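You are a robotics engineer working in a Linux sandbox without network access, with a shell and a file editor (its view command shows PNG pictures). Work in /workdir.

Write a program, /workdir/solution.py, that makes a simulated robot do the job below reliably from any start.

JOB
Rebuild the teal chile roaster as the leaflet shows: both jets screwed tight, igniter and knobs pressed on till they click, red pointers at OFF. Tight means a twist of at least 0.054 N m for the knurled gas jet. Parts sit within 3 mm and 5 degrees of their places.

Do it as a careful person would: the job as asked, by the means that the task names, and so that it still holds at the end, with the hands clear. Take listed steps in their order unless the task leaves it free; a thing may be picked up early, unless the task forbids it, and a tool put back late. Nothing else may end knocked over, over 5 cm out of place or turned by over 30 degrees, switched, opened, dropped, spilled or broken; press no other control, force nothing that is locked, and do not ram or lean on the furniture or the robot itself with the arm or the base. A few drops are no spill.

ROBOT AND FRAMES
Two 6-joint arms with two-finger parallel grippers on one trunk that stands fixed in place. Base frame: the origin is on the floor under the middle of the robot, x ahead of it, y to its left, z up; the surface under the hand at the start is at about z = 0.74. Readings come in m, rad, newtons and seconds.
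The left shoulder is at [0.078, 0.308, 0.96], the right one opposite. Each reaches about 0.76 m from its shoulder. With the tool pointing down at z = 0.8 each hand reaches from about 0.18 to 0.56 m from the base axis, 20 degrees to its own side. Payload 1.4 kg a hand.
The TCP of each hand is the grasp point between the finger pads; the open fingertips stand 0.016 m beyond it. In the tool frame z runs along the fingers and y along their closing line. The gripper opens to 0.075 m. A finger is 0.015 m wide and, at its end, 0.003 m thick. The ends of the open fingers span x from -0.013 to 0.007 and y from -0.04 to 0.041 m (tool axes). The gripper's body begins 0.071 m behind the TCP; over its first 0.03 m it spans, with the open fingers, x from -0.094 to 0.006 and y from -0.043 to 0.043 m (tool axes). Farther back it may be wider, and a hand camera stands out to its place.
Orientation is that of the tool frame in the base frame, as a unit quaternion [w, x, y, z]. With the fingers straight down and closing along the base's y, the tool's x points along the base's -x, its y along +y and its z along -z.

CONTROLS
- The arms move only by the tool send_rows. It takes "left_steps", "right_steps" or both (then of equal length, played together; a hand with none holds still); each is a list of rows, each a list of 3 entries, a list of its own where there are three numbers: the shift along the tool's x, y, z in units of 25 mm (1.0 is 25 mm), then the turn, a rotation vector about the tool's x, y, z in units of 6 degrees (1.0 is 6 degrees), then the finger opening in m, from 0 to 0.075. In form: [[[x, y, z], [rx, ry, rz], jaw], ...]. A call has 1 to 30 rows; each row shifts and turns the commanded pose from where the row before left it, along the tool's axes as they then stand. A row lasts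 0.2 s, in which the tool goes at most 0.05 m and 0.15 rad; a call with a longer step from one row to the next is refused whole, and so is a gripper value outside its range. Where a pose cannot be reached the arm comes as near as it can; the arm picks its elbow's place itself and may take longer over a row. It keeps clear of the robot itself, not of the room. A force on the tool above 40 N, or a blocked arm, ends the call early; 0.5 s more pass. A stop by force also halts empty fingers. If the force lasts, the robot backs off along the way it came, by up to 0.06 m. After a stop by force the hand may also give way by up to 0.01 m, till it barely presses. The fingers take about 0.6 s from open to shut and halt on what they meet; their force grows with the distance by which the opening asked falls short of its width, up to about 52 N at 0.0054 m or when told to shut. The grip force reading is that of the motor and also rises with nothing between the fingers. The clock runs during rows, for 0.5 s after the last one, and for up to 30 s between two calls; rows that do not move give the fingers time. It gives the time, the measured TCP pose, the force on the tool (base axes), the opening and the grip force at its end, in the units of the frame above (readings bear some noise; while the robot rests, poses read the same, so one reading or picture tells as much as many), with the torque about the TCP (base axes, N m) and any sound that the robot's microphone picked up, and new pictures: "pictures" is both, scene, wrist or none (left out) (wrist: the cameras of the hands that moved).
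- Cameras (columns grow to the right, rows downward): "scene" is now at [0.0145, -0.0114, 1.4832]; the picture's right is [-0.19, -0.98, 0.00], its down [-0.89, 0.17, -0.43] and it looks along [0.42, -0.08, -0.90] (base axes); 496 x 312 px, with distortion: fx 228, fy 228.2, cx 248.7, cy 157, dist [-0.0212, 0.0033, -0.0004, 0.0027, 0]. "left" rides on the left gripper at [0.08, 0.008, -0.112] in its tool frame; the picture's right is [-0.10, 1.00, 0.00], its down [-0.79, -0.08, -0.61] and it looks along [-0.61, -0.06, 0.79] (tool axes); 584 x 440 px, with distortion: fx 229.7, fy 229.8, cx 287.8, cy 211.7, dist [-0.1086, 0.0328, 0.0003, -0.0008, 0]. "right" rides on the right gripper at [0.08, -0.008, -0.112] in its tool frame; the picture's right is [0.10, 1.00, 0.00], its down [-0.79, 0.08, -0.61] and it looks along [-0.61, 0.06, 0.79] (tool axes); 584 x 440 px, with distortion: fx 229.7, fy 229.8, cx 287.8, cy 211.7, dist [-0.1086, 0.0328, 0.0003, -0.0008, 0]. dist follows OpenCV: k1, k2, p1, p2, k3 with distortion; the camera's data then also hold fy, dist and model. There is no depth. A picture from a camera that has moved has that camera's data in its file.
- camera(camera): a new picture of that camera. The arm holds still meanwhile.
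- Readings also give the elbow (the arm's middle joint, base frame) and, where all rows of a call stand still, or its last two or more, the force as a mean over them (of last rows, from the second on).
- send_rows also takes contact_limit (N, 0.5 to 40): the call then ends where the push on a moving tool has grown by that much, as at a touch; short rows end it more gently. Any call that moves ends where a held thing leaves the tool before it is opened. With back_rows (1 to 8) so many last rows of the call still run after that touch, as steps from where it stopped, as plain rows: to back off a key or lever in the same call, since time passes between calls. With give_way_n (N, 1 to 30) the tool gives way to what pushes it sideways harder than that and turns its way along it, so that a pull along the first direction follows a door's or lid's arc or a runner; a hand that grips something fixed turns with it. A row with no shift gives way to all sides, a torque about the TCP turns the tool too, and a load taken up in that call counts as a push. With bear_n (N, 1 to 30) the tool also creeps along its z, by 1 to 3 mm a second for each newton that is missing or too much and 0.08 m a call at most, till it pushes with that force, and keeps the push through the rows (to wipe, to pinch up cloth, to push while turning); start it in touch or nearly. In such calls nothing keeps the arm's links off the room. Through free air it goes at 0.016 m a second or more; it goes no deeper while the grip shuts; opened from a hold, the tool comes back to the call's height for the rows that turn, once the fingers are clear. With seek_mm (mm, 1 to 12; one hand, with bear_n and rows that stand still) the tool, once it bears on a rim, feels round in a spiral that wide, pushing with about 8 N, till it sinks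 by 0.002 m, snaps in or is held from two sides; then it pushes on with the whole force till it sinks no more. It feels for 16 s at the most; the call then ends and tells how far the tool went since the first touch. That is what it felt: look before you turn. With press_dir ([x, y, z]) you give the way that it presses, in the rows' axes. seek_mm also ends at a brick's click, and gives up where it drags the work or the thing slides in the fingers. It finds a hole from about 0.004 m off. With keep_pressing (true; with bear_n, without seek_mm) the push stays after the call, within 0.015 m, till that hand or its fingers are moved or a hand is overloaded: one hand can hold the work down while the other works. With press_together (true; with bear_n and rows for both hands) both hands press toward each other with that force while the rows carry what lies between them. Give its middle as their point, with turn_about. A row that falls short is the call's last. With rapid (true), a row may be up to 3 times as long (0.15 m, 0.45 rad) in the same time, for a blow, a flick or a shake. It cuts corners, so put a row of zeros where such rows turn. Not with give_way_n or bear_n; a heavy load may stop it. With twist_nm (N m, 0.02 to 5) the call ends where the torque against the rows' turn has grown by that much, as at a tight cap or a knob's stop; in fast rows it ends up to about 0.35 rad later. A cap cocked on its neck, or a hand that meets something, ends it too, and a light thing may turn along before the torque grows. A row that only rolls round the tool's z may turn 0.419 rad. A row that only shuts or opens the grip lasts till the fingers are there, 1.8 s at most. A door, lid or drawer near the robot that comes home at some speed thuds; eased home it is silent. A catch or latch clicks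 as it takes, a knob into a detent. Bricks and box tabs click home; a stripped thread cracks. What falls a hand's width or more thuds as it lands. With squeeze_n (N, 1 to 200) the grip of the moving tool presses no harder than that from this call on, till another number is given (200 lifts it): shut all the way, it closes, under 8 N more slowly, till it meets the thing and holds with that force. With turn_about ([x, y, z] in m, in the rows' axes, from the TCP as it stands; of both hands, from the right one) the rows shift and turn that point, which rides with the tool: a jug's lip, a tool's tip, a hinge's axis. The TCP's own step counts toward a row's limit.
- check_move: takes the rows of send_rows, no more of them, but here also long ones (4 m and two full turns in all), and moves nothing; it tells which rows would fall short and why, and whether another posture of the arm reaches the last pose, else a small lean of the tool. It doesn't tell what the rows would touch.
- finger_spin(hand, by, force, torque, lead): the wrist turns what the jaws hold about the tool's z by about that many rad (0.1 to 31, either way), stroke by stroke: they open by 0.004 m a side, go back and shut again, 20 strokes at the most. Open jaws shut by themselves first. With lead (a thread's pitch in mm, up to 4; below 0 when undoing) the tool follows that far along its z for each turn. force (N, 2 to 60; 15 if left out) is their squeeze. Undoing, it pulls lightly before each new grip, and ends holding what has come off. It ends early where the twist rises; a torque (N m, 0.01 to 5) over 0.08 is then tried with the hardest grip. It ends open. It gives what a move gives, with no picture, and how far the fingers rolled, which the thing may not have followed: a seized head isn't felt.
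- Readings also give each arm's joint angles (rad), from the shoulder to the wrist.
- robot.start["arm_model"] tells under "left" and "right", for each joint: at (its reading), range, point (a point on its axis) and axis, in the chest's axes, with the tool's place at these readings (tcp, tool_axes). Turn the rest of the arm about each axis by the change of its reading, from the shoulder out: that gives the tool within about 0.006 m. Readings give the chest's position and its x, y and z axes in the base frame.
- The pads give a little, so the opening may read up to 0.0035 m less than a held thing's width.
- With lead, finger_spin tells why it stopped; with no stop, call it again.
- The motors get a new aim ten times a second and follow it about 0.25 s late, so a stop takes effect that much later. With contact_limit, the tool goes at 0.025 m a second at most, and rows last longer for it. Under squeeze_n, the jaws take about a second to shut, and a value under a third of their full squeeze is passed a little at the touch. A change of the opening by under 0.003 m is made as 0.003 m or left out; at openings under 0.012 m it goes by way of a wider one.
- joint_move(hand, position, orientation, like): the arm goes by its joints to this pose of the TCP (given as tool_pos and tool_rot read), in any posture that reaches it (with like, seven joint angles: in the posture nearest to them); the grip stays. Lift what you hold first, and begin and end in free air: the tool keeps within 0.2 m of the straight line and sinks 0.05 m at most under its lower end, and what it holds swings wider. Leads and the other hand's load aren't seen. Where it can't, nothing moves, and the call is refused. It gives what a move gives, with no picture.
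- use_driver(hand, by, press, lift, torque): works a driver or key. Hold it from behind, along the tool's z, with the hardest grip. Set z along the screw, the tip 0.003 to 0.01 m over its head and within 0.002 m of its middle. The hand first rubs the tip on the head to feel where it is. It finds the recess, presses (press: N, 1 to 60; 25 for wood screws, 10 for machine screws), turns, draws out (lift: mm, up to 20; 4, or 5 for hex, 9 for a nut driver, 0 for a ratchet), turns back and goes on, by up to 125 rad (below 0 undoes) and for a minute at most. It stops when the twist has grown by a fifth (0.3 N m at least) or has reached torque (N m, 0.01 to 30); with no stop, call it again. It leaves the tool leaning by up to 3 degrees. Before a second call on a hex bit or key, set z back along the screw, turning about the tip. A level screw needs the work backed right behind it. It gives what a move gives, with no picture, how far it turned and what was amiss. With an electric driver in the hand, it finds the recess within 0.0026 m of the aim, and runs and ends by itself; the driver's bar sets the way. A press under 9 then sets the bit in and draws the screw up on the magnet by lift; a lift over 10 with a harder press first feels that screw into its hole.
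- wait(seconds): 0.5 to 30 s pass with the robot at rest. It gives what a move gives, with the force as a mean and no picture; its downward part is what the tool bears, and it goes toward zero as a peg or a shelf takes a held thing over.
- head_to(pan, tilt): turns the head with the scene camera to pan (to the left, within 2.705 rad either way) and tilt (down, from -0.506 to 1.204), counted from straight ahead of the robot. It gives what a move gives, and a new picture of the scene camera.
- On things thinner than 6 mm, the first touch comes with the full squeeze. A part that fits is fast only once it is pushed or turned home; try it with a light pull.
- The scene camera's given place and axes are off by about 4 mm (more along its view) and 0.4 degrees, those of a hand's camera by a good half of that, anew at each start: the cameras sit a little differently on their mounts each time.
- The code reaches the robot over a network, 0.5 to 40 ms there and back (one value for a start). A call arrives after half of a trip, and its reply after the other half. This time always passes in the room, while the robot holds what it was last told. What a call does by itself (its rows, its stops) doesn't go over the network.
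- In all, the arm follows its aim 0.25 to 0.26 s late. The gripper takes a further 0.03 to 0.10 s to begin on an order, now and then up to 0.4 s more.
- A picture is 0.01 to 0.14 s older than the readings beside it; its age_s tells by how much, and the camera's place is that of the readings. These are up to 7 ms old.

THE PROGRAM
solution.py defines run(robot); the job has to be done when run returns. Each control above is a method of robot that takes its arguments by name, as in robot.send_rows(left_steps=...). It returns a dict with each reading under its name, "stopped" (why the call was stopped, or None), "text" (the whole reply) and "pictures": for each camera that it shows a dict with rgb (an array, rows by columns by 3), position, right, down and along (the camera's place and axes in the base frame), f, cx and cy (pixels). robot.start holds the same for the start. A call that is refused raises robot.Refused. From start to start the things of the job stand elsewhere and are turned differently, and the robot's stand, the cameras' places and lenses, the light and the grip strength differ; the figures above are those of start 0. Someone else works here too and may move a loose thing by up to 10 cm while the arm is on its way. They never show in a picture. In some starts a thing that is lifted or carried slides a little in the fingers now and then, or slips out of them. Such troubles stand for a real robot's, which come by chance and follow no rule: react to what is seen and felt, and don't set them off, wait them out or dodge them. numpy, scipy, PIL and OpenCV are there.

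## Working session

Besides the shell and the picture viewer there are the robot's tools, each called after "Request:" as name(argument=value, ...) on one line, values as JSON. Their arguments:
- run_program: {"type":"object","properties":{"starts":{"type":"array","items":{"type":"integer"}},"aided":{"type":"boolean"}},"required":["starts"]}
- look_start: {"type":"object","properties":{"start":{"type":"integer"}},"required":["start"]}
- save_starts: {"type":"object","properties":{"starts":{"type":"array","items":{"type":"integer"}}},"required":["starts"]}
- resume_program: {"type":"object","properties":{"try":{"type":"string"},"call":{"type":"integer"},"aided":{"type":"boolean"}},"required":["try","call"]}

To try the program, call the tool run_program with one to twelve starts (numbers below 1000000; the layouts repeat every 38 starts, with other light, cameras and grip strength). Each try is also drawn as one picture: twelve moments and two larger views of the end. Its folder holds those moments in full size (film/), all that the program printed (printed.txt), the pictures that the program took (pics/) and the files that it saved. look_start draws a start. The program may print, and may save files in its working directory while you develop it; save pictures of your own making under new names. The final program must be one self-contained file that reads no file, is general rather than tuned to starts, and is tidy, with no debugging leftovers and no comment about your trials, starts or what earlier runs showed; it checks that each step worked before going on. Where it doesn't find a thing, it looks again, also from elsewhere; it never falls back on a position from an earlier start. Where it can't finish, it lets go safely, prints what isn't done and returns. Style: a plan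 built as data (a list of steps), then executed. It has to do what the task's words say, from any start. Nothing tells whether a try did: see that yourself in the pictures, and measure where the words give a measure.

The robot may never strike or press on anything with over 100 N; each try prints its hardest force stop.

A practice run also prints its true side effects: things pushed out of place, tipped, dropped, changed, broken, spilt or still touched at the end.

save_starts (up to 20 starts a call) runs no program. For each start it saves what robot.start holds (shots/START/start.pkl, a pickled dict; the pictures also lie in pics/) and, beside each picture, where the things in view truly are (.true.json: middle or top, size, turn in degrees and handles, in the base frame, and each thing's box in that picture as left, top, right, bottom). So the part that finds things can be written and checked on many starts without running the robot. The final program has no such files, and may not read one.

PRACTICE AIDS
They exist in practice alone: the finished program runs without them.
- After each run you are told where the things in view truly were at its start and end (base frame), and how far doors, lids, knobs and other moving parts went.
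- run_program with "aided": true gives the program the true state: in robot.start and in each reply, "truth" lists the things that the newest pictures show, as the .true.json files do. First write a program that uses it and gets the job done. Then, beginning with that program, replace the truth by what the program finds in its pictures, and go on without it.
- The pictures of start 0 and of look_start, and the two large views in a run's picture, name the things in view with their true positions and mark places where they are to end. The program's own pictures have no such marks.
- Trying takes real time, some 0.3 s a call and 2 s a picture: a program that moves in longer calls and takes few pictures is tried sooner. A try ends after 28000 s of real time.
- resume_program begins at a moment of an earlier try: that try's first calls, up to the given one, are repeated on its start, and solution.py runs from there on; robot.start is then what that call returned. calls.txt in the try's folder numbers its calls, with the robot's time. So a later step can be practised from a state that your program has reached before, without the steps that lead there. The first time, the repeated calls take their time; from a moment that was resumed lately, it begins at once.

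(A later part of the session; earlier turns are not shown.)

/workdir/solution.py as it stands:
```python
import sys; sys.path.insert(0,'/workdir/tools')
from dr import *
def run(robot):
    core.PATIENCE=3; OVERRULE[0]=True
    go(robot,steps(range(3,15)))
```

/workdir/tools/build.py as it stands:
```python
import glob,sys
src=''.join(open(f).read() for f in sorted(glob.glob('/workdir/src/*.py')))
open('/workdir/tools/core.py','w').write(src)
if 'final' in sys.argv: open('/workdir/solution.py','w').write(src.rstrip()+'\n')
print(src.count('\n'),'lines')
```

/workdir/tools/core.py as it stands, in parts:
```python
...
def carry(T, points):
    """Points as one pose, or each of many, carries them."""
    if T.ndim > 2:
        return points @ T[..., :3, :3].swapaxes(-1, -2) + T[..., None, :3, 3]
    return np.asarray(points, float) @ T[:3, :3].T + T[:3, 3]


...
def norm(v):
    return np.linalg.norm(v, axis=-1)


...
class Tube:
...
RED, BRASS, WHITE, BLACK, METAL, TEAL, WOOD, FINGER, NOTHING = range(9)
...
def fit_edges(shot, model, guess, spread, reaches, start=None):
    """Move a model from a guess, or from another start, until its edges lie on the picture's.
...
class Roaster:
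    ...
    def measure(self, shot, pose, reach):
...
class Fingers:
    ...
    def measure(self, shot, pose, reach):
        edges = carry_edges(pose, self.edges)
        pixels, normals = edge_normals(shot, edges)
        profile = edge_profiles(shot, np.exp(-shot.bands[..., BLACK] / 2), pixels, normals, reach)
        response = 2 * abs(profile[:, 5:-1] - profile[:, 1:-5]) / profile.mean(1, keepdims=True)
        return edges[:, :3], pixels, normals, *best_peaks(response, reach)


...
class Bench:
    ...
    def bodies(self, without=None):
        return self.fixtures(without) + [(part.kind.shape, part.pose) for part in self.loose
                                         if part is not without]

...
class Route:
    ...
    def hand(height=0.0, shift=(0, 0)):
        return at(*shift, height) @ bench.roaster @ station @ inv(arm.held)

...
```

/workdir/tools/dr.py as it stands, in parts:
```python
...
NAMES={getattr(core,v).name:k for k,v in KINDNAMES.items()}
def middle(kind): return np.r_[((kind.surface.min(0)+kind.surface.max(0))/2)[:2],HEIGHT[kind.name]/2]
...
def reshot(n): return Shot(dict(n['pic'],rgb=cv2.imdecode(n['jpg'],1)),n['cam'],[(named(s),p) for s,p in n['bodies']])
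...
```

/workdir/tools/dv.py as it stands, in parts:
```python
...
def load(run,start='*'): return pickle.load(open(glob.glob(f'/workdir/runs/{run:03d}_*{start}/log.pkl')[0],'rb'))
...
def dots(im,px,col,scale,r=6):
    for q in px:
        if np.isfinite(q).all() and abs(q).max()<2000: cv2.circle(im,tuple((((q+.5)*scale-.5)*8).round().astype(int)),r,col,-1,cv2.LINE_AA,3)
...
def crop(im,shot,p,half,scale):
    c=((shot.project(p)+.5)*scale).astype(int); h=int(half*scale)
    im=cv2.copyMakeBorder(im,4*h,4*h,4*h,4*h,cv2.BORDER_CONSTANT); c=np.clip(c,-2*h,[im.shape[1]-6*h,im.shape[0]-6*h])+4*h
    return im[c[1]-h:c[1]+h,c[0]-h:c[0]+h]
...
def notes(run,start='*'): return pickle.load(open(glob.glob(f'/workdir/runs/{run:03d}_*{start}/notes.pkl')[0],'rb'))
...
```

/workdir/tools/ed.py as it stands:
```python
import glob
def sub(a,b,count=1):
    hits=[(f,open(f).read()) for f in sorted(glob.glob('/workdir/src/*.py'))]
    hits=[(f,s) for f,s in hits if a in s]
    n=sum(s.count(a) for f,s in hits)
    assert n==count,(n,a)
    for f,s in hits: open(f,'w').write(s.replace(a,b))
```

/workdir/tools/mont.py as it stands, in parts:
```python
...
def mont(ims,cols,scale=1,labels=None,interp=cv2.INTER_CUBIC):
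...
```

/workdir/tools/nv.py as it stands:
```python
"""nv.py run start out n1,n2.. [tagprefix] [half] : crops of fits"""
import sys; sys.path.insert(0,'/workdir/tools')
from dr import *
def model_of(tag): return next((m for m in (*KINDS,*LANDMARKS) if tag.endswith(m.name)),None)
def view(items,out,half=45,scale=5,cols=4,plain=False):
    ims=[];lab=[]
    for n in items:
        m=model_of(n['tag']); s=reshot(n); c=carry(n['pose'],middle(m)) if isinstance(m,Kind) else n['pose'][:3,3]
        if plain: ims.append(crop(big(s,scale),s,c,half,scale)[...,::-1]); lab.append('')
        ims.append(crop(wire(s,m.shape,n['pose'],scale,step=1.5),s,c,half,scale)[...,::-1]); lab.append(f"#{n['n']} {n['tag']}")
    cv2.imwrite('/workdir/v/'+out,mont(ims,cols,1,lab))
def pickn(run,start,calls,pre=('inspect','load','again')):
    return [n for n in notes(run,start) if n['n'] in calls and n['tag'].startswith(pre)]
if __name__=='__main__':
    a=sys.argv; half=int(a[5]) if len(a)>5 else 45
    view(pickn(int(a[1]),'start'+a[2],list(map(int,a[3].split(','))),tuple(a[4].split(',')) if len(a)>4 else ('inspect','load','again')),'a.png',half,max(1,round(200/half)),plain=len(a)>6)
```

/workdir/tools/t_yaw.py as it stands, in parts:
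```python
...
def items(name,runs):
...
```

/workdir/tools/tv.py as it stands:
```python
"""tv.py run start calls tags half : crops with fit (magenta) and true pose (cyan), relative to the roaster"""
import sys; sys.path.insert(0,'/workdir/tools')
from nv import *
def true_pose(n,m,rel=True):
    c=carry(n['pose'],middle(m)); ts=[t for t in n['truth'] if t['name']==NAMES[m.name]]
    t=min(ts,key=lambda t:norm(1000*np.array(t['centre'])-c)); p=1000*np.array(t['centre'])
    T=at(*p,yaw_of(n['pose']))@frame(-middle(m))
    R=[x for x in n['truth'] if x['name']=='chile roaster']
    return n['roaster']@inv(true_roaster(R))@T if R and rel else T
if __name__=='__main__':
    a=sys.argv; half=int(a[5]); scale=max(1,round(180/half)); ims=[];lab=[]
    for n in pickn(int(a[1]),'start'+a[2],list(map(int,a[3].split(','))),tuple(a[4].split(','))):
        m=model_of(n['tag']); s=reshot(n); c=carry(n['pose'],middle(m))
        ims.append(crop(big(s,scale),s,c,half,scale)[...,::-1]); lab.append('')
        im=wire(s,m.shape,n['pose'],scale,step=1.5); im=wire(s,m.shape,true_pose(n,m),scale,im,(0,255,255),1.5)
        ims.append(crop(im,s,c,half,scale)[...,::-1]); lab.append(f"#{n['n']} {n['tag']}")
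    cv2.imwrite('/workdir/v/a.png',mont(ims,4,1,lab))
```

```bash
cd /workdir; for s in 13 2 22 3 5 7 9; do echo == $s; python tools/lg.py 38 $s 2 | awk '/=====.*(burner|flame)/{f=1} /=====.*support/{f=0} f' | grep -E "load|poised|lowered|confirm|verdict" | sed -E 's/^#[0-9]+ //; s/\([^)]*yaw[^)]*\)//; s/ bend.*//; s/load ([a-z ]+) s.*rel (\[[^]]*\]).*/\1 rel\2/; s/(poised|lowered) \(([^|]*)\|.*/\1 \2/; s/confirm (\[[^]]*\]).*/conf\1/; s/verdict [A-Za-z]+ [A-Za-z]+ (\[[^]]*\]).*/TRUE\1@/' | tr '\n' ' ' | tr '@' '\n' | sed -E 's/ +/ /g; s/\[ /[/g' | cut -c1-250; done
```

```text
== 13
burner body rel[-1.6 -0.1 0.5] poised -1.5 -0.9 20.2 lowered 5.3 -3.4 5.0 burner body rel[-2. -0.5 0.9] poised 1.8 -1.8 18.9 lowered -1.1 1.0 -1.1 conf[1.6 -0.4 -0.7] TRUE[1.4 0. 0.5]
 large flame ring rel[-0.6 -0.1 0.9] poised 0.2 0.1 9.8 lowered -1.4 0.5 -1.0 conf[0.6 0.3 -0.1] TRUE[0.3 0.9 0. ]
 large flame cover rel[0.2 -0.3 1.2] poised -0.7 -0.2 9.1 lowered -0.8 -0.5 0.8 conf[-0.2 -1.2 -0.7] TRUE[-0.6 -0.2 0. ]
 small flame ring rel[0.2 -0.4 0.1] poised 0.7 1.3 13.4 lowered 1.3 0.2 0.1 conf[1.6 0. -0.3] TRUE[1.4 0. 0. ]
 small flame cover rel[-0.3 -1.3 1. ] poised -0.7 0.2 10.4 lowered 1.1 -0.3 0.1 conf[1.2 0.1 -2. ] TRUE[1.5 0. 0. ]
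 
== 2
burner body rel[-2. 0.3 0.8] poised 1.5 1.6 19.6 lowered -1.3 1.1 -0.2 conf[1.8 -0.1 -0.6] TRUE[1.4 0.4 0.5]
 large flame ring rel[-0.4 -0.1 0.8] poised -0.0 -0.3 10.2 lowered 3.0 0.3 4.5 large flame ring rel[-1.5 0. 0.5] poised 2.2 -0.1 10.6 lowered 0.6 2.1 -0.6 conf[2.1 1.1 -0.3] TRUE[2.5 1.3 0. ]
 large flame cover rel[0.7 0.8 0.7] poised 0.2 -0.3 9.8 lowered -0.5 -0.2 0.4 conf[0.4 0.5 -0.2] TRUE[0.4 0.5 0. ]
 small flame ring rel[0.1 0.3 -0. ] poised -0.1 0.1 13.0 lowered -0.3 0.8 0.2 conf[1.2 1.6 -0.3] TRUE[1.5 1.4 0. ]
 small flame cover rel[-3.1 -2.8 2. ] poised 0.2 0.2 11.5 lowered 1.1 -0.9 6.6 small flame cover rel[-3.8 -2.7 1.1] poised -1.8 -1.5 12.4 lowered -2.3 -2.2 0.7 conf[2.2 1.3 -2.1] TRUE[2.6 1.3 0. ]
 
== 22
burner body rel[-1.3 0.4 -0.6] poised -0.2 -0.2 19.3 lowered -0.9 0.8 -1.7 conf[-0. 0.6 -0.4] TRUE[0.4 0.7 0.5]
 large flame ring rel[0.4 0.3 1.6] poised -0.0 -0.5 9.6 lowered -0.3 1.8 -1.1 conf[-0. 0.6 0.5] TRUE[0.4 0.7 0. ]
 large flame cover rel[0.8 -0.3 1.8] poised 0.2 0.1 9.7 lowered -0.6 1.6 -0.5 conf[-1.1 0.1 0.1] TRUE[-0.6 0.6 0. ]
 small flame ring rel[0.8 -0.3 -0.1] poised 0.4 -0.0 12.1 lowered -0.3 0.2 0.3 conf[-0. 0.9 0.7] TRUE[0.4 0.7 0. ]
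 small flame cover rel[-2.7 0.3 1.1] poised -0.5 0.4 10.9 lowered 3.4 -2.0 6.0 small flame cover rel[-2.1 1.1 1.2] poised 2.3 0.7 10.8 lowered 5.3 -1.9 6.2 small flame cover rel[-1.7 0.4 1. ] poised -2.5 0.0 10.9 lowered -2.1 -0.2 0.3 conf[0.9 0. -2.
 
== 3
burner body rel[-1.3 1.5 0.8] poised 0.3 0.2 20.1 lowered -2.1 2.2 -1.7 conf[0.4 0.2 -0.3] TRUE[0.4 -0.1 0.5]
 large flame ring rel[1.2 1.4 1.7] poised 0.5 -1.8 11.9 lowered -0.2 2.5 -0.8 conf[0.3 0.9 -0. ] TRUE[-0.7 0.8 0. ]
 large flame cover rel[1. 0.3 1.4] poised -0.2 0.3 9.2 lowered -0.9 0.2 -0.6 conf[-0.8 1.1 -0.2] TRUE[-0.7 0.8 0. ]
 small flame ring rel[-1.4 2. 1.2] poised -0.1 0.3 12.0 lowered 1.7 -3.2 7.5 small flame ring rel[-0.5 2.3 0.5] poised 1.5 -1.8 11.1 lowered 3.2 -4.0 7.3 small flame ring rel[-0.6 1.9 1. ] poised -1.2 1.7 12.5 lowered -1.5 2.5 0.4 conf[0.4 1.2 0.8] T
 small flame cover rel[-1.8 2.9 2.5] poised 0.5 1.1 10.4 lowered 1.7 -2.7 6.3 small flame cover rel[-1.5 3.1 2.1] poised 1.9 -1.7 12.0 lowered 2.8 -5.1 6.7 small flame cover rel[-1. 2.7 2.3] poised -1.0 1.0 10.6 lowered -1.5 1.4 1.2 conf[1.1 -1.4 -1.
 
== 5
burner body rel[1.9 3. 4.5] burner body rel[-1. 1.6 -0. ] poised 0.2 -0.7 20.0 lowered -0.8 0.2 -2.0 conf[1.7 -0.8 -0.4] TRUE[1.5 -0.6 0.5]
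 large flame ring rel[-0.6 1.4 1.3] poised -0.5 1.0 8.8 lowered 0.4 -1.3 0.4 conf[2.7 -0.6 -0.4] TRUE[2.5 -0.5 0. ]
 large flame cover rel[1. 2.2 2.3] poised 0.2 -0.2 10.0 lowered 1.2 -0.6 0.9 conf[1.4 -0.5 -0.4] TRUE[0.5 -0.7 0. ]
 small flame ring rel[0.2 0.9 0.7] poised 0.1 -0.3 12.3 lowered 1.2 -0.8 1.4 conf[2.2 0. -0.4] TRUE[1.5 -0.6 0. ]
 small flame cover rel[-2.3 2. 1.7] poised -0.1 0.2 10.4 lowered -0.9 -0.3 0.9 conf[3.6 -0.4 -2.4] TRUE[2.7 -1.5 0. ]
 
== 7
burner body rel[-1.7 -0.9 0.3] poised 0.0 -0.8 20.6 lowered -1.2 0.2 -1.3 conf[2.1 -0.1 -0.7] TRUE[1.7 0.8 0.5]
 large flame ring rel[-0.3 -0.5 2.2] poised 0.8 1.5 10.5 lowered 0.6 -0.7 0.7 conf[2.7 0.7 -0.4] TRUE[2.7 0.6 0. ]
 small flame ring rel[-1.3 1.1 1.1] poised 0.0 0.2 12.5 lowered -1.3 0.7 0.8 conf[2.3 0.1 -0.5] TRUE[1.5 -0.2 0. ]
 small flame cover rel[-2.6 0.5 1.8] poised -0.4 0.1 10.7 lowered 0.3 0.9 1.3 conf[3.3 -0.2 -1.6] TRUE[2.6 -0.4 0. ]
 
== 9
burner body rel[0.5 -0.9 1.5] poised -0.2 -0.7 20.2 lowered 1.7 -0.3 -0.3 conf[-0.9 0.8 -0.4] TRUE[-0.6 0.5 0.5]
 large flame ring rel[-1.3 -0.5 2.1] poised -0.4 -0.0 10.2 lowered 0.6 -0.5 0.6 conf[-0.3 0.4 0.3] TRUE[0.4 0.5 0. ]
 large flame cover rel[-1.1 0.2 1.6] poised 0.1 0.3 9.9 lowered 0.7 1.2 2.1 conf[-0.7 1.4 0.2] TRUE[-0.7 1.5 0. ]
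 small flame ring rel[-0.9 -2.4 1.1] poised -0.1 -0.1 11.6 lowered -1.1 -1.3 0.4 conf[-0.6 1. 0.4] TRUE[-0.7 0.5 0. ]
 small flame cover rel[0.6 -0.6 1.5] poised -0.2 0.1 11.5 lowered 0.1 -0.1 0.6 conf[-1. 0.3 -1.8] TRUE[-0.6 0.5 0. ]
 
```

```bash
cd /workdir; python - <<'E'
import sys; sys.path.insert(0,'tools')
from dr import *
for s in (2,3,9):
  L=pickle.load(open(f'/workdir/runs/038_start{s}/log.pkl','rb')); seen={}; last=None
  for i,(name,k,r) in enumerate(L):
    for t in r.get('truth') or []: seen[t['name']]=t
    try: cur=np.array([seen[NAMES[k.name]]['centre'][:2] for k in (BURNER,LARGE_RING,LARGE_COVER)]+[seen['chile roaster']['centre'][:2]])*1000
    except KeyError: continue
    if i>200 and (last is None or abs(cur-last).max()>1.1): print(s,i+1,cur.round().astype(int).tolist()); last=cur
E
python tools/lg.py 38 2 0 | cut -c1-260 | tail -9
```

```text
2 202 [[353, 5], [354, 5], [499, 363], [330, 2]]
2 203 [[353, 5], [354, 5], [497, 363], [330, 2]]
2 204 [[353, 5], [354, 5], [352, 2], [330, 2]]
2 205 [[353, 5], [354, 5], [350, 1], [330, 2]]
2 207 [[353, 5], [354, 5], [351, 3], [330, 2]]
2 355 [[353, 5], [353, 5], [353, 5], [330, 2]]
2 453 [[353, 5], [353, 4], [353, 3], [330, 2]]
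2 549 [[352, 4], [352, 3], [351, 2], [330, 2]]
2 554 [[351, 3], [351, 1], [350, 0], [330, 2]]
2 583 [[351, 2], [351, 1], [349, -3], [330, 2]]
2 587 [[351, 2], [351, 1], [349, -1], [330, 2]]
3 202 [[356, -111], [355, -110], [355, -110], [334, -109]]
9 202 [[325, 0], [325, 0], [325, -1], [346, -1]]
9 356 [[325, 0], [325, 0], [326, 1], [346, -1]]
9 390 [[326, 1], [326, 2], [327, 2], [346, -1]]
#691 t1539 left pan support: !!#740[no pan support is to be found] !!#792[no pan support is to be found] !!#844[no pan support is to be found] !!#844[GIVEN UP no pan support is to be found]
#844 t1772 stand_back:
#845 t1778 right pan support: !!#894[no pan support is to be found] !!#946[no pan support is to be found] !!#998[no pan support is to be found] !!#998[GIVEN UP no pan support is to be found]
#998 t2023 stand_back:
#999 t2029 the left knob: L0 l.77 d13.6 l.77 d13.6 l.76 d1.2 i.71 i.92 [-0.5 -0.4 0.7] 0.78 -0.79 T[1.8 -0.7 0. ] 0 PRESS 20N
#1058 t2147 the right knob: L2 l.84 d1.7 i.83 i.92 [-0. -0.1 1.2] 0.91 -1.80 T[2.1 1. 0. ] 0 PRESS 20N
#1104 t2229 on the supports: R10 l.64 d4.7 l.70 d0.3 i.46 i.28 [-2.7 9.6 -4.8] 5.31 3.65 T[-15. 16. -10.5] 11 !!#1139[the roasting screen does not sit right] R1 !!#1142[the roasting screen is not where it was] !!#1200[no roasting screen is to be found] !!#1200
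#1200 t2425 stand_back:
#1201 t2431 stand_back: END t2431 real 3841 cpu 185
```

```bash
cd /workdir; cat > tools/t_load.py <<'E'
"""in-hand fit bias: error (away from camera, left, up) of a refit from the logged pose"""
import sys; sys.path.insert(0,'/workdir/tools')
from tv import *
runs=eval(sys.argv[1]); names=sys.argv[2:]
rows={}
for r in runs:
  for f in sorted(glob.glob(f'/workdir/runs/{r:03d}_start*/notes.pkl')):
    cnt={}
    for n in pickle.load(open(f,'rb')):
        if not n['tag'].startswith('load'): continue
        m=model_of(n['tag'])
        if names and not any(x in m.name for x in names): continue
        cnt[m]=cnt.get(m,0)+1
        if cnt[m]>2: continue
        s=reshot(n); T=true_pose(n,m); hand=s.bodies[0][1]
        if norm((T-n['pose'])[:3,3])>9: continue
        held=inv(hand)@T; lever=np.eye(6); lever[:3,3:]=np.cross(np.eye(3),(held-PADS)[:3,3]).T; lever=np.kron(np.eye(2),hand[:3,:3])@lever
        doubt=lever@np.diag(np.r_[2,0.7,1.2,np.radians([1.5,3,2])]**2)@lever.T
        fit=fit_edges(s,m,T,doubt,(9,6,4,3,2,2))
        e=carry(fit.pose,middle(m))-carry(T,middle(m)); a=(T-s.pose)[:2,3]; a/=norm(a)
        e0=carry(n['pose'],middle(m))-carry(T,middle(m))
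        rows.setdefault(m.name,[]).append([e[:2]@a,a[0]*e[1]-a[1]*e[0],e[2],fit.score,e0[:2]@a,a[0]*e0[1]-a[1]*e0[0],e0[2]])
for k,v in rows.items():
    v=np.array(v); print(k.ljust(18),len(v),'new',np.median(v[:,:3],0),'+-',v[:,:3].std(0),'s%.2f'%np.median(v[:,3]),'logged',np.median(v[:,4:],0),'+-',v[:,4:].std(0))
E
python tools/t_load.py "[37,38]"
```

```text
gas jet            16 new [-0.2  0.1 -0.1] +- [0.7 0.2 0.2] s0.73 logged [-0.4 -0.1  1.1] +- [1.5 0.5 2.1]
igniter            5 new [-0.2 -0.  -0.2] +- [0.6 0.6 0.3] s0.58 logged [-0.  -0.1  0.8] +- [3.2 1.1 3.4]
burner body        13 new [-1.4 -0.1  0.5] +- [0.3 0.5 0.6] s0.58 logged [-1.8  0.1  0.8] +- [0.5 1.1 1.2]
large flame ring   16 new [-0.5  0.1  1.1] +- [0.6 0.6 0.5] s0.89 logged [-1.   0.1  1.4] +- [0.9 0.6 0.6]
large flame cover  14 new [-0.3  0.5  0.6] +- [0.8 0.6 0.5] s0.75 logged [-0.4  0.6  1. ] +- [0.9 0.6 0.9]
small flame ring   16 new [ 0.1  0.5 -0.6] +- [0.5 0.4 0.3] s0.82 logged [-1.9  0.6  0.9] +- [1.3 0.5 2. ]
small flame cover  15 new [-0.   0.3 -0. ] +- [0.3 0.3 0.2] s0.86 logged [-1.2  0.5  1.3] +- [2.9 0.8 0.8]
pan support        11 new [-1.5  0.3 -0.9] +- [1.1 0.4 0.8] s0.81 logged [-4.7  0.2  1. ] +- [0.7 0.4 1.8]
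gas knob           20 new [-1.7  0.2  0.5] +- [1.3 1.1 0.3] s0.70 logged [-2.7  0.3  2.2] +- [2.2 1.4 1.4]
roasting screen    10 new [-0.4 -1.  -0.1] +- [0.9 1.6 1.3] s0.52 logged [-2.4  0.1  2.6] +- [1.2 2.  1.6]
```

```bash
cd /workdir; cat > tools/ev.py <<'E'
"""edge view: where the picture's edges lie against the model at the true pose"""
import sys; sys.path.insert(0,'/workdir/tools')
from tv import *
def edgeview(n,T,half,scale):
    m=model_of(n['tag']); s=reshot(n); im=big(s,scale); P,px,o,off,w=m.measure(s,T,4)
    dots(im,px,(0,255,255),scale,7); dots(im,(px+off[:,None]*o)[w>0.3],(255,0,255),scale,7)
    return crop(im,s,carry(T,middle(m)),half,scale)[...,::-1]
if __name__=='__main__':
    run=int(sys.argv[1]); tag=sys.argv[3]; half=int(sys.argv[4]); ims=[];lab=[]
    for st in sys.argv[2].split(','):
        n=[n for n in notes(run,'start'+st) if n['tag'].startswith(tag)][0]
        ims.append(edgeview(n,true_pose(n,model_of(n['tag'])),half,max(1,round(400/half)))); lab.append(f"{st} #{n['n']}")
    cv2.imwrite('/workdir/v/a.png',mont(ims,2,1,lab))
E
python tools/ev.py 38 7,22 "load burner" 135; cp v/a.png v/b.png; python tools/ev.py 38 0,22 "load gas knob" 66
```

```text
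(no output)
```

View /workdir/v/b.png

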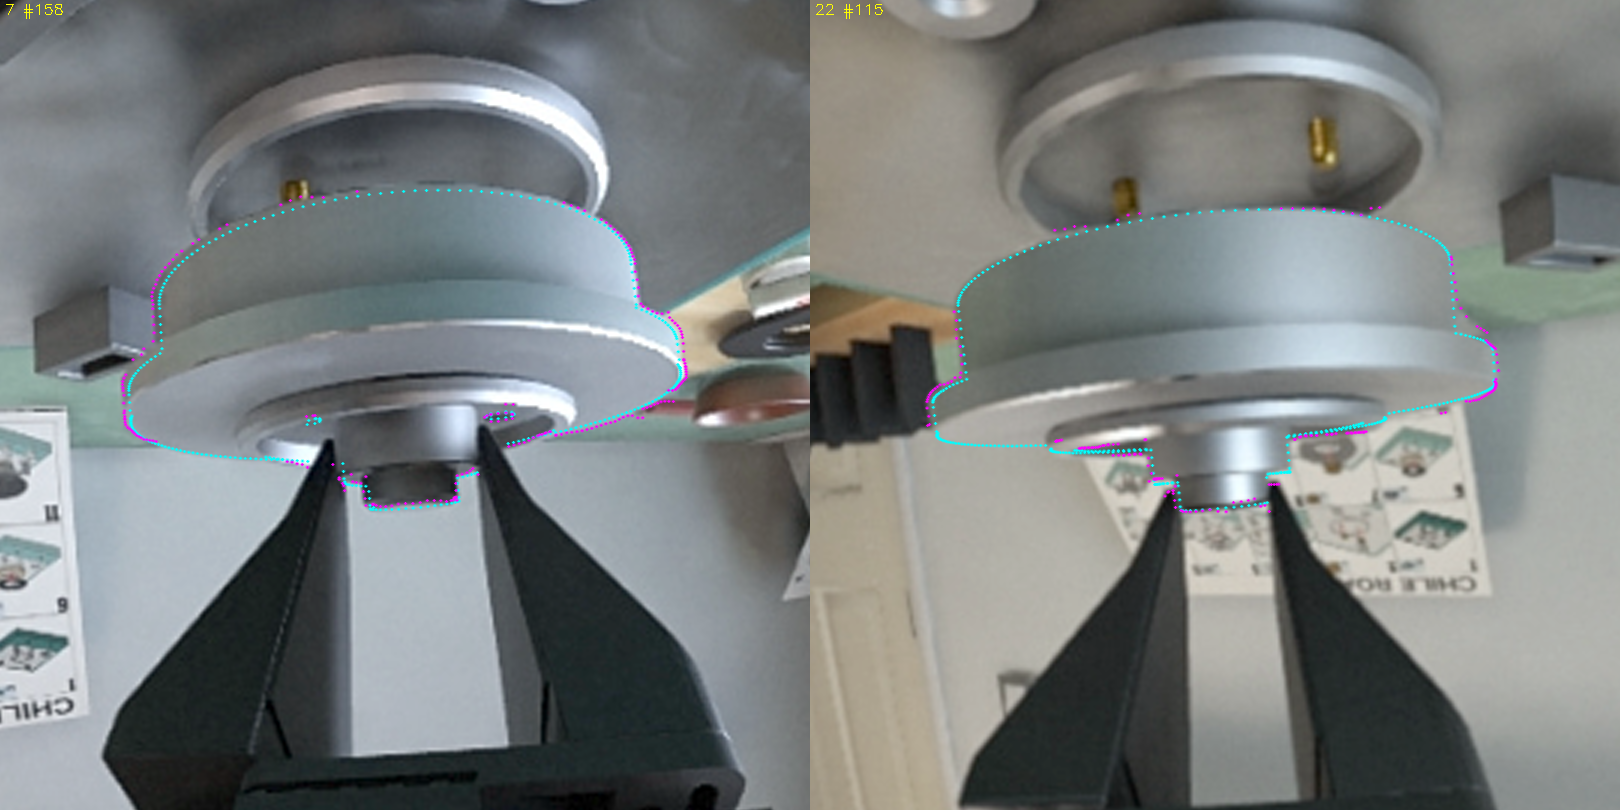

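View /workdir/v/a.png

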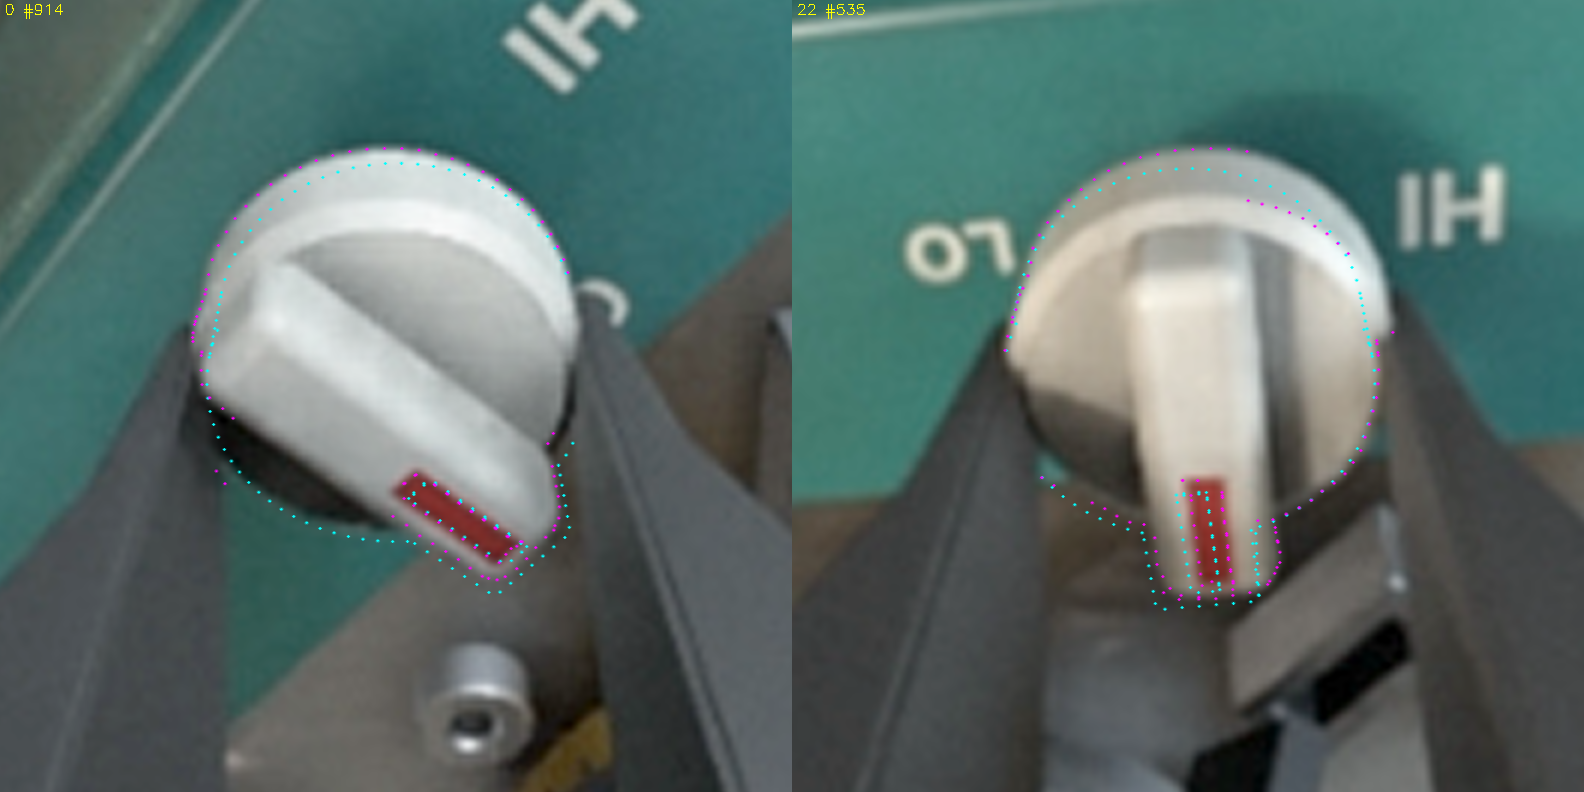

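```bash
cd /workdir; python - <<'E'
import sys; sys.path.insert(0,'tools')
from ed import sub
sub('Tube(METAL, 56, 18, 24), Tube(METAL, 49.4, 0, 18)','Tube(METAL, 56.6, 18, 24), Tube(METAL, 49.9, 0, 18)')
E
python tools/build.py; python tools/t_load.py "[37,38]" burner; python tools/tv.py 38 0 $(grep -m2 "load roasting" runs/038_start0/log.txt | sed -E 's/#([0-9]+).*/\1/' | paste -sd,) load 220; python tools/lg.py 38 '*' 1 | grep -E "#####|screen|verdict" | grep -A1 -E "#####|load roast|inspect roast" | grep -vE "^--|again|stock" | cut -c1-170 | head -70
```

```text
1967 lines
burner body        13 new [-0.4 -0.1  0.2] +- [0.3 0.5 0.6] s0.59 logged [-1.8  0.1  0.8] +- [0.5 1.1 1.2]
##### 038_start0
#1021 load roasting screen s0.62 n135 (2.0 1.4 -9.2 | -0.1 -4.4 -0.5) | err [-4.3 0.9 8.3] rel [-5.4 -3.8 8.3] true [ 0.6 -33.5 88. ] tilt 1 dyaw 2.5
#1029 load roasting screen s0.61 n131 (0.2 0.5 0.8 | -0.2 0.3 -0.2) | err [-3. 1.3 5.8] rel [-4.2 -3.1 5.8] true [ 4.6 -34. 86. ] tilt 2 dyaw 1.6
#1041 inspect roasting screen s0.12 n420 | err [ -19.4 -207.6 85.5] tilt 19 dyaw -8.1
#1044 inspect roasting screen s0.14 n414 | err [ -20.6 -203.2 91.8] tilt 19 dyaw -6.6
#1044 verdict False False [ -2.3 214.2 -87.5] 19
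##### 038_start13
##### 038_start2
#1117 load roasting screen s0.64 n214 (1.0 2.4 6.1 | -0.5 2.8 -0.8) | err [ 2.2 -0.5 1. ] rel [ 0.1 -2.5 1. ] true [ 1.4 -27.7 89. ] tilt 3 dyaw -0.7
#1124 load roasting screen s0.70 n220 (2.4 0.2 7.1 | -2.7 3.4 0.7) | err [ 2.5 -0.5 1.7] rel [ 0.6 -2.6 1.7] true [ 3. -33.8 86. ] tilt 4 dyaw 0.2
#1136 inspect roasting screen s0.46 n398 | err [18.1 -4.2 3.3] rel [15.8 -7.4 3.3] true [-15. -19.5 60. ] tilt 11 dyaw -4.2
#1139 inspect roasting screen s0.28 n395 | err [18.3 -4.7 1.4] rel [15.7 -7.6 1.4] true [-15. -19.5 60. ] tilt 11 dyaw -5.0
#1139 verdict False False [-15. 16. -10.5] 11
##### 038_start22
#776 load roasting screen s0.56 n175 (2.9 -1.2 8.9 | -0.4 4.1 0.6) | err [-0.6 1.5 2.8] rel [0.6 0.1 2.8] true [ 3.7 -34.2 89. ] tilt 2 dyaw -1.1
#784 load roasting screen s0.63 n193 (2.4 1.5 4.7 | 0.9 2.0 -0.7) | err [-1.3 -0.3 1.8] rel [-0.1 -1.8 1.8] true [ 1.8 -35.4 87. ] tilt 2 dyaw 0.0
#796 inspect roasting screen s0.13 n414 | err [ 0.5 -297.5 119.8] tilt 3 dyaw 23.1
#799 inspect roasting screen s0.15 n403 | err [ -2.2 -292.7 127.8] tilt 3 dyaw 20.2
#799 verdict False False [ -36.9 298.6 -124.5] 3
##### 038_start23
#1073 load roasting screen s0.63 n612 (4.2 -0.6 0.4 | 0.3 -0.1 -0.5) | err [ 0.7 -6.4 2.5] rel [-1.3 6.4 2.5] true [ 0.3 -41. 91. ] tilt 2 dyaw -0.0
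#1085 inspect roasting screen s0.16 n430 | err [ 9.4 -178.5 96.7] tilt 20 dyaw -3.8
#1088 inspect roasting screen s0.09 n429 | err [ 10.5 -180.4 96.7] tilt 20 dyaw -6.1
#1088 verdict False False [ 8.3 -179.5 -101.5] 20
##### 038_start3
##### 038_start31
#882 load roasting screen s0.39 n191 (-2.0 -1.4 6.9 | -0.6 3.3 0.6) | err [-1.1 5.9 10.1] rel [-1.3 3.4 10.1] true [ 6.2 -35.7 81. ] tilt 9 dyaw 1.5
#887 load roasting screen s0.34 n197 (-1.4 -3.2 3.3 | -0.3 1.5 1.4) | err [-0.6 4.1 13.4] rel [-1. 1.7 13.4] true [ 6.3 -34.7 80. ] tilt 9 dyaw 1.7
#895 load roasting screen s0.34 n199 (-0.1 -3.8 0.6 | -1.4 0.1 1.9) | err [-1.4 3.2 14.9] rel [-1.8 1. 14.9] true [ 5.2 -35.5 79. ] tilt 9 dyaw 1.8
#903 load roasting screen s0.35 n202 (-0.1 -4.6 -0.6 | -1.0 -0.4 2.1) | err [-1.6 2.7 16. ] rel [-2. 0.6 16. ] true [ 7. -36.8 80. ] tilt 9 dyaw 1.7
#911 load roasting screen s0.36 n200 (-0.1 -4.9 -0.4 | -0.8 -0.3 2.2) | err [-1.7 3.6 15.8] rel [-1.8 1.4 15.8] true [ 6.8 -38.8 79. ] tilt 9 dyaw 1.5
#918 load roasting screen s0.35 n202 (-0.5 -4.8 -0.5 | -0.8 -0.5 2.2) | err [-1.2 3.2 16.3] rel [-1.5 0.9 16.3] true [ 6.4 -33.7 79. ] tilt 9 dyaw 1.9
#926 load roasting screen s0.35 n199 (0.5 -4.7 5.7 | -1.9 2.8 2.4) | err [-0.6 4.2 15.2] rel [-0.6 1.8 15.2] true [ 2.2 -43.2 70. ] tilt 13 dyaw 1.5
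#934 load roasting screen s0.31 n227 (2.4 1.6 8.0 | 0.9 3.5 -0.8) | err [-3.7 2.2 11.4] rel [-4. 0.2 11.4] true [ 6. -36.7 76. ] tilt 11 dyaw 3.7
#939 load roasting screen s0.30 n211 (-0.0 -7.1 0.4 | 0.6 -0.2 3.1) | err [-1.3 3.7 18.3] rel [-1.3 1.4 18.3] true [ 6.8 -38.8 77. ] tilt 11 dyaw 1.8
#947 load roasting screen s0.32 n232 (2.4 0.9 7.9 | 1.2 3.3 -0.6) | err [-4.2 2.2 11.2] rel [-4.4 0.2 11.2] true [ 7.2 -35.8 77. ] tilt 11 dyaw 3.6
#952 load roasting screen s0.31 n204 (-0.4 -7.0 -1.2 | 0.7 -0.8 3.0) | err [-1.4 3.3 18.5] rel [-1.4 1. 18.5] true [ 7.2 -35.8 77. ] tilt 10 dyaw 2.2
#960 load roasting screen s0.30 n222 (2.5 1.8 7.3 | 0.9 3.2 -0.8) | err [-3.4 1.3 11. ] rel [-3.7 -0.8 11. ] true [ 6.3 -34.7 77. ] tilt 10 dyaw 3.9
#968 load roasting screen s0.25 n213 (0.1 0.6 -3.8 | -0.2 -1.8 -0.4) | err [-6.9 2.1 18.5] rel [-7.1 0.5 18.5] true [ 7.3 -34.8 78. ] tilt 11 dyaw 5.8
#980 inspect roasting screen s0.50 n404 | err [-1.4 1.2 5.1] rel [-1.9 -0.9 5.1] true [ 11.6 -32.3 63. ] tilt 8 dyaw 0.5
#983 inspect roasting screen s0.50 n396 | err [0.2 1. 1.5] rel [-0.4 -1.2 1.5] true [ 11.6 -32.3 63. ] tilt 8 dyaw 0.4
#983 verdict False False [11.6 3.2 -7.5] 8
##### 038_start5
#595 load roasting screen s0.53 n200 (3.4 2.0 5.2 | 1.5 1.9 -1.4) | err [-2. -2.1 2.7] rel [-1.3 -2.1 2.7] true [ 3.3 -36.6 84. ] tilt 1 dyaw -0.7
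#603 load roasting screen s0.56 n198 (1.4 0.2 0.8 | -2.6 0.5 0.5) | err [-2.2 -3.3 3.2] rel [-1.4 -3.4 3.2] true [ 2. -33.7 88. ] tilt 3 dyaw -0.1
#608 load roasting screen s0.62 n176 (-0.6 0.2 -3.0 | -2.8 -1.2 0.4) | err [-2.3 -2.5 2.8] rel [-1.6 -2.6 2.8] true [ 0.9 -32.8 91. ] tilt 3 dyaw 0.1
#614 load roasting screen s0.68 n155 (-1.1 1.1 -7.0 | -3.5 -3.2 0.0) | err [-2.1 -2.8 2.9] rel [-1.4 -2.8 2.9] true [ -1.2 -32. 93. ] tilt 4 dyaw -0.3
#624 inspect roasting screen s0.18 n416 | err [-145.7 28.7 87.7] tilt 32 dyaw 12.7
#627 inspect roasting screen s0.11 n398 | err [-152.5 29.8 86.4] tilt 32 dyaw 5.4
#627 verdict False False [151. -9.7 -83.5] 32
##### 038_start7
#645 load roasting screen s0.61 n180 (0.7 -0.9 9.8 | -0.9 4.9 0.4) | err [ 2.4 -0.8 3. ] rel [-0.4 -1.6 3. ] true [ 5.4 -37.1 85. ] tilt 5 dyaw -1.7
#656 inspect roasting screen s0.13 n418 | err [-13.3 214.8 102.8] tilt 17 dyaw 5.4
#659 inspect roasting screen s0.08 n424 | err [-12.4 215.9 97.2] tilt 17 dyaw 4.6
#659 verdict False False [ -21.1 -219.1 -108.5] 17
##### 038_start9
#795 load roasting screen s0.47 n637 (1.2 -2.3 2.0 | -2.5 -0.5 -0.3) | err [ 0.9 -2.6 -0.5] rel [-2.8 1.8 -0.5] true [ -2.7 -42.8 89. ] tilt 1 dyaw 1.2
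#806 inspect roasting screen s0.23 n417 | err [ 52.2 -270.4 126.4] tilt 0 dyaw 15.5
#809 inspect roasting screen s0.14 n413 | err [ 56. -269. 119.8] tilt 0 dyaw 15.9
#809 verdict False False [ 77. -257.3 -130.5] 0
#840 load roasting screen s0.35 n250 (0.5 -1.5 2.9 | -0.8 1.2 0.7) | err [-0.8 -5.1 22.6] rel [-0.6 4.6 22.6] true [ 0.3 -41.6 75. ] tilt 16 dyaw -0.3
#852 inspect roasting screen s0.70 n391 | err [-0.8 1.8 1.3] rel [-0.1 -2.2 1.3] true [ 2.5 -45.4 63. ] tilt 6 dyaw 0.5
#855 inspect roasting screen s0.57 n422 | err [-1.1 0.2 -0.8] rel [ 0.2 -0.5 -0.8] true [ 2.5 -45.4 63. ] tilt 6 dyaw 0.1
#855 verdict False False [ 2.5 -9.9 -7.5] 6
#866 load roasting screen s0.35 n261 (-2.0 -0.4 2.9 | -2.2 1.4 0.6) | err [-0.6 -4.4 20.6] rel [-0.7 4.1 20.6] true [ 3.1 -39.4 73. ] tilt 14 dyaw -0.3
#878 inspect roasting screen s0.71 n393 | err [-0.6 2.1 1.4] rel [-0.4 -2.4 1.4] true [ 2.4 -43.4 63. ] tilt 7 dyaw 0.7
#881 inspect roasting screen s0.58 n414 | err [-0.9 0.5 -0.4] rel [ 0. -0.8 -0.4] true [ 2.4 -43.4 63. ] tilt 7 dyaw 0.5
#881 verdict False False [ 2.4 -7.9 -7.5] 7
```

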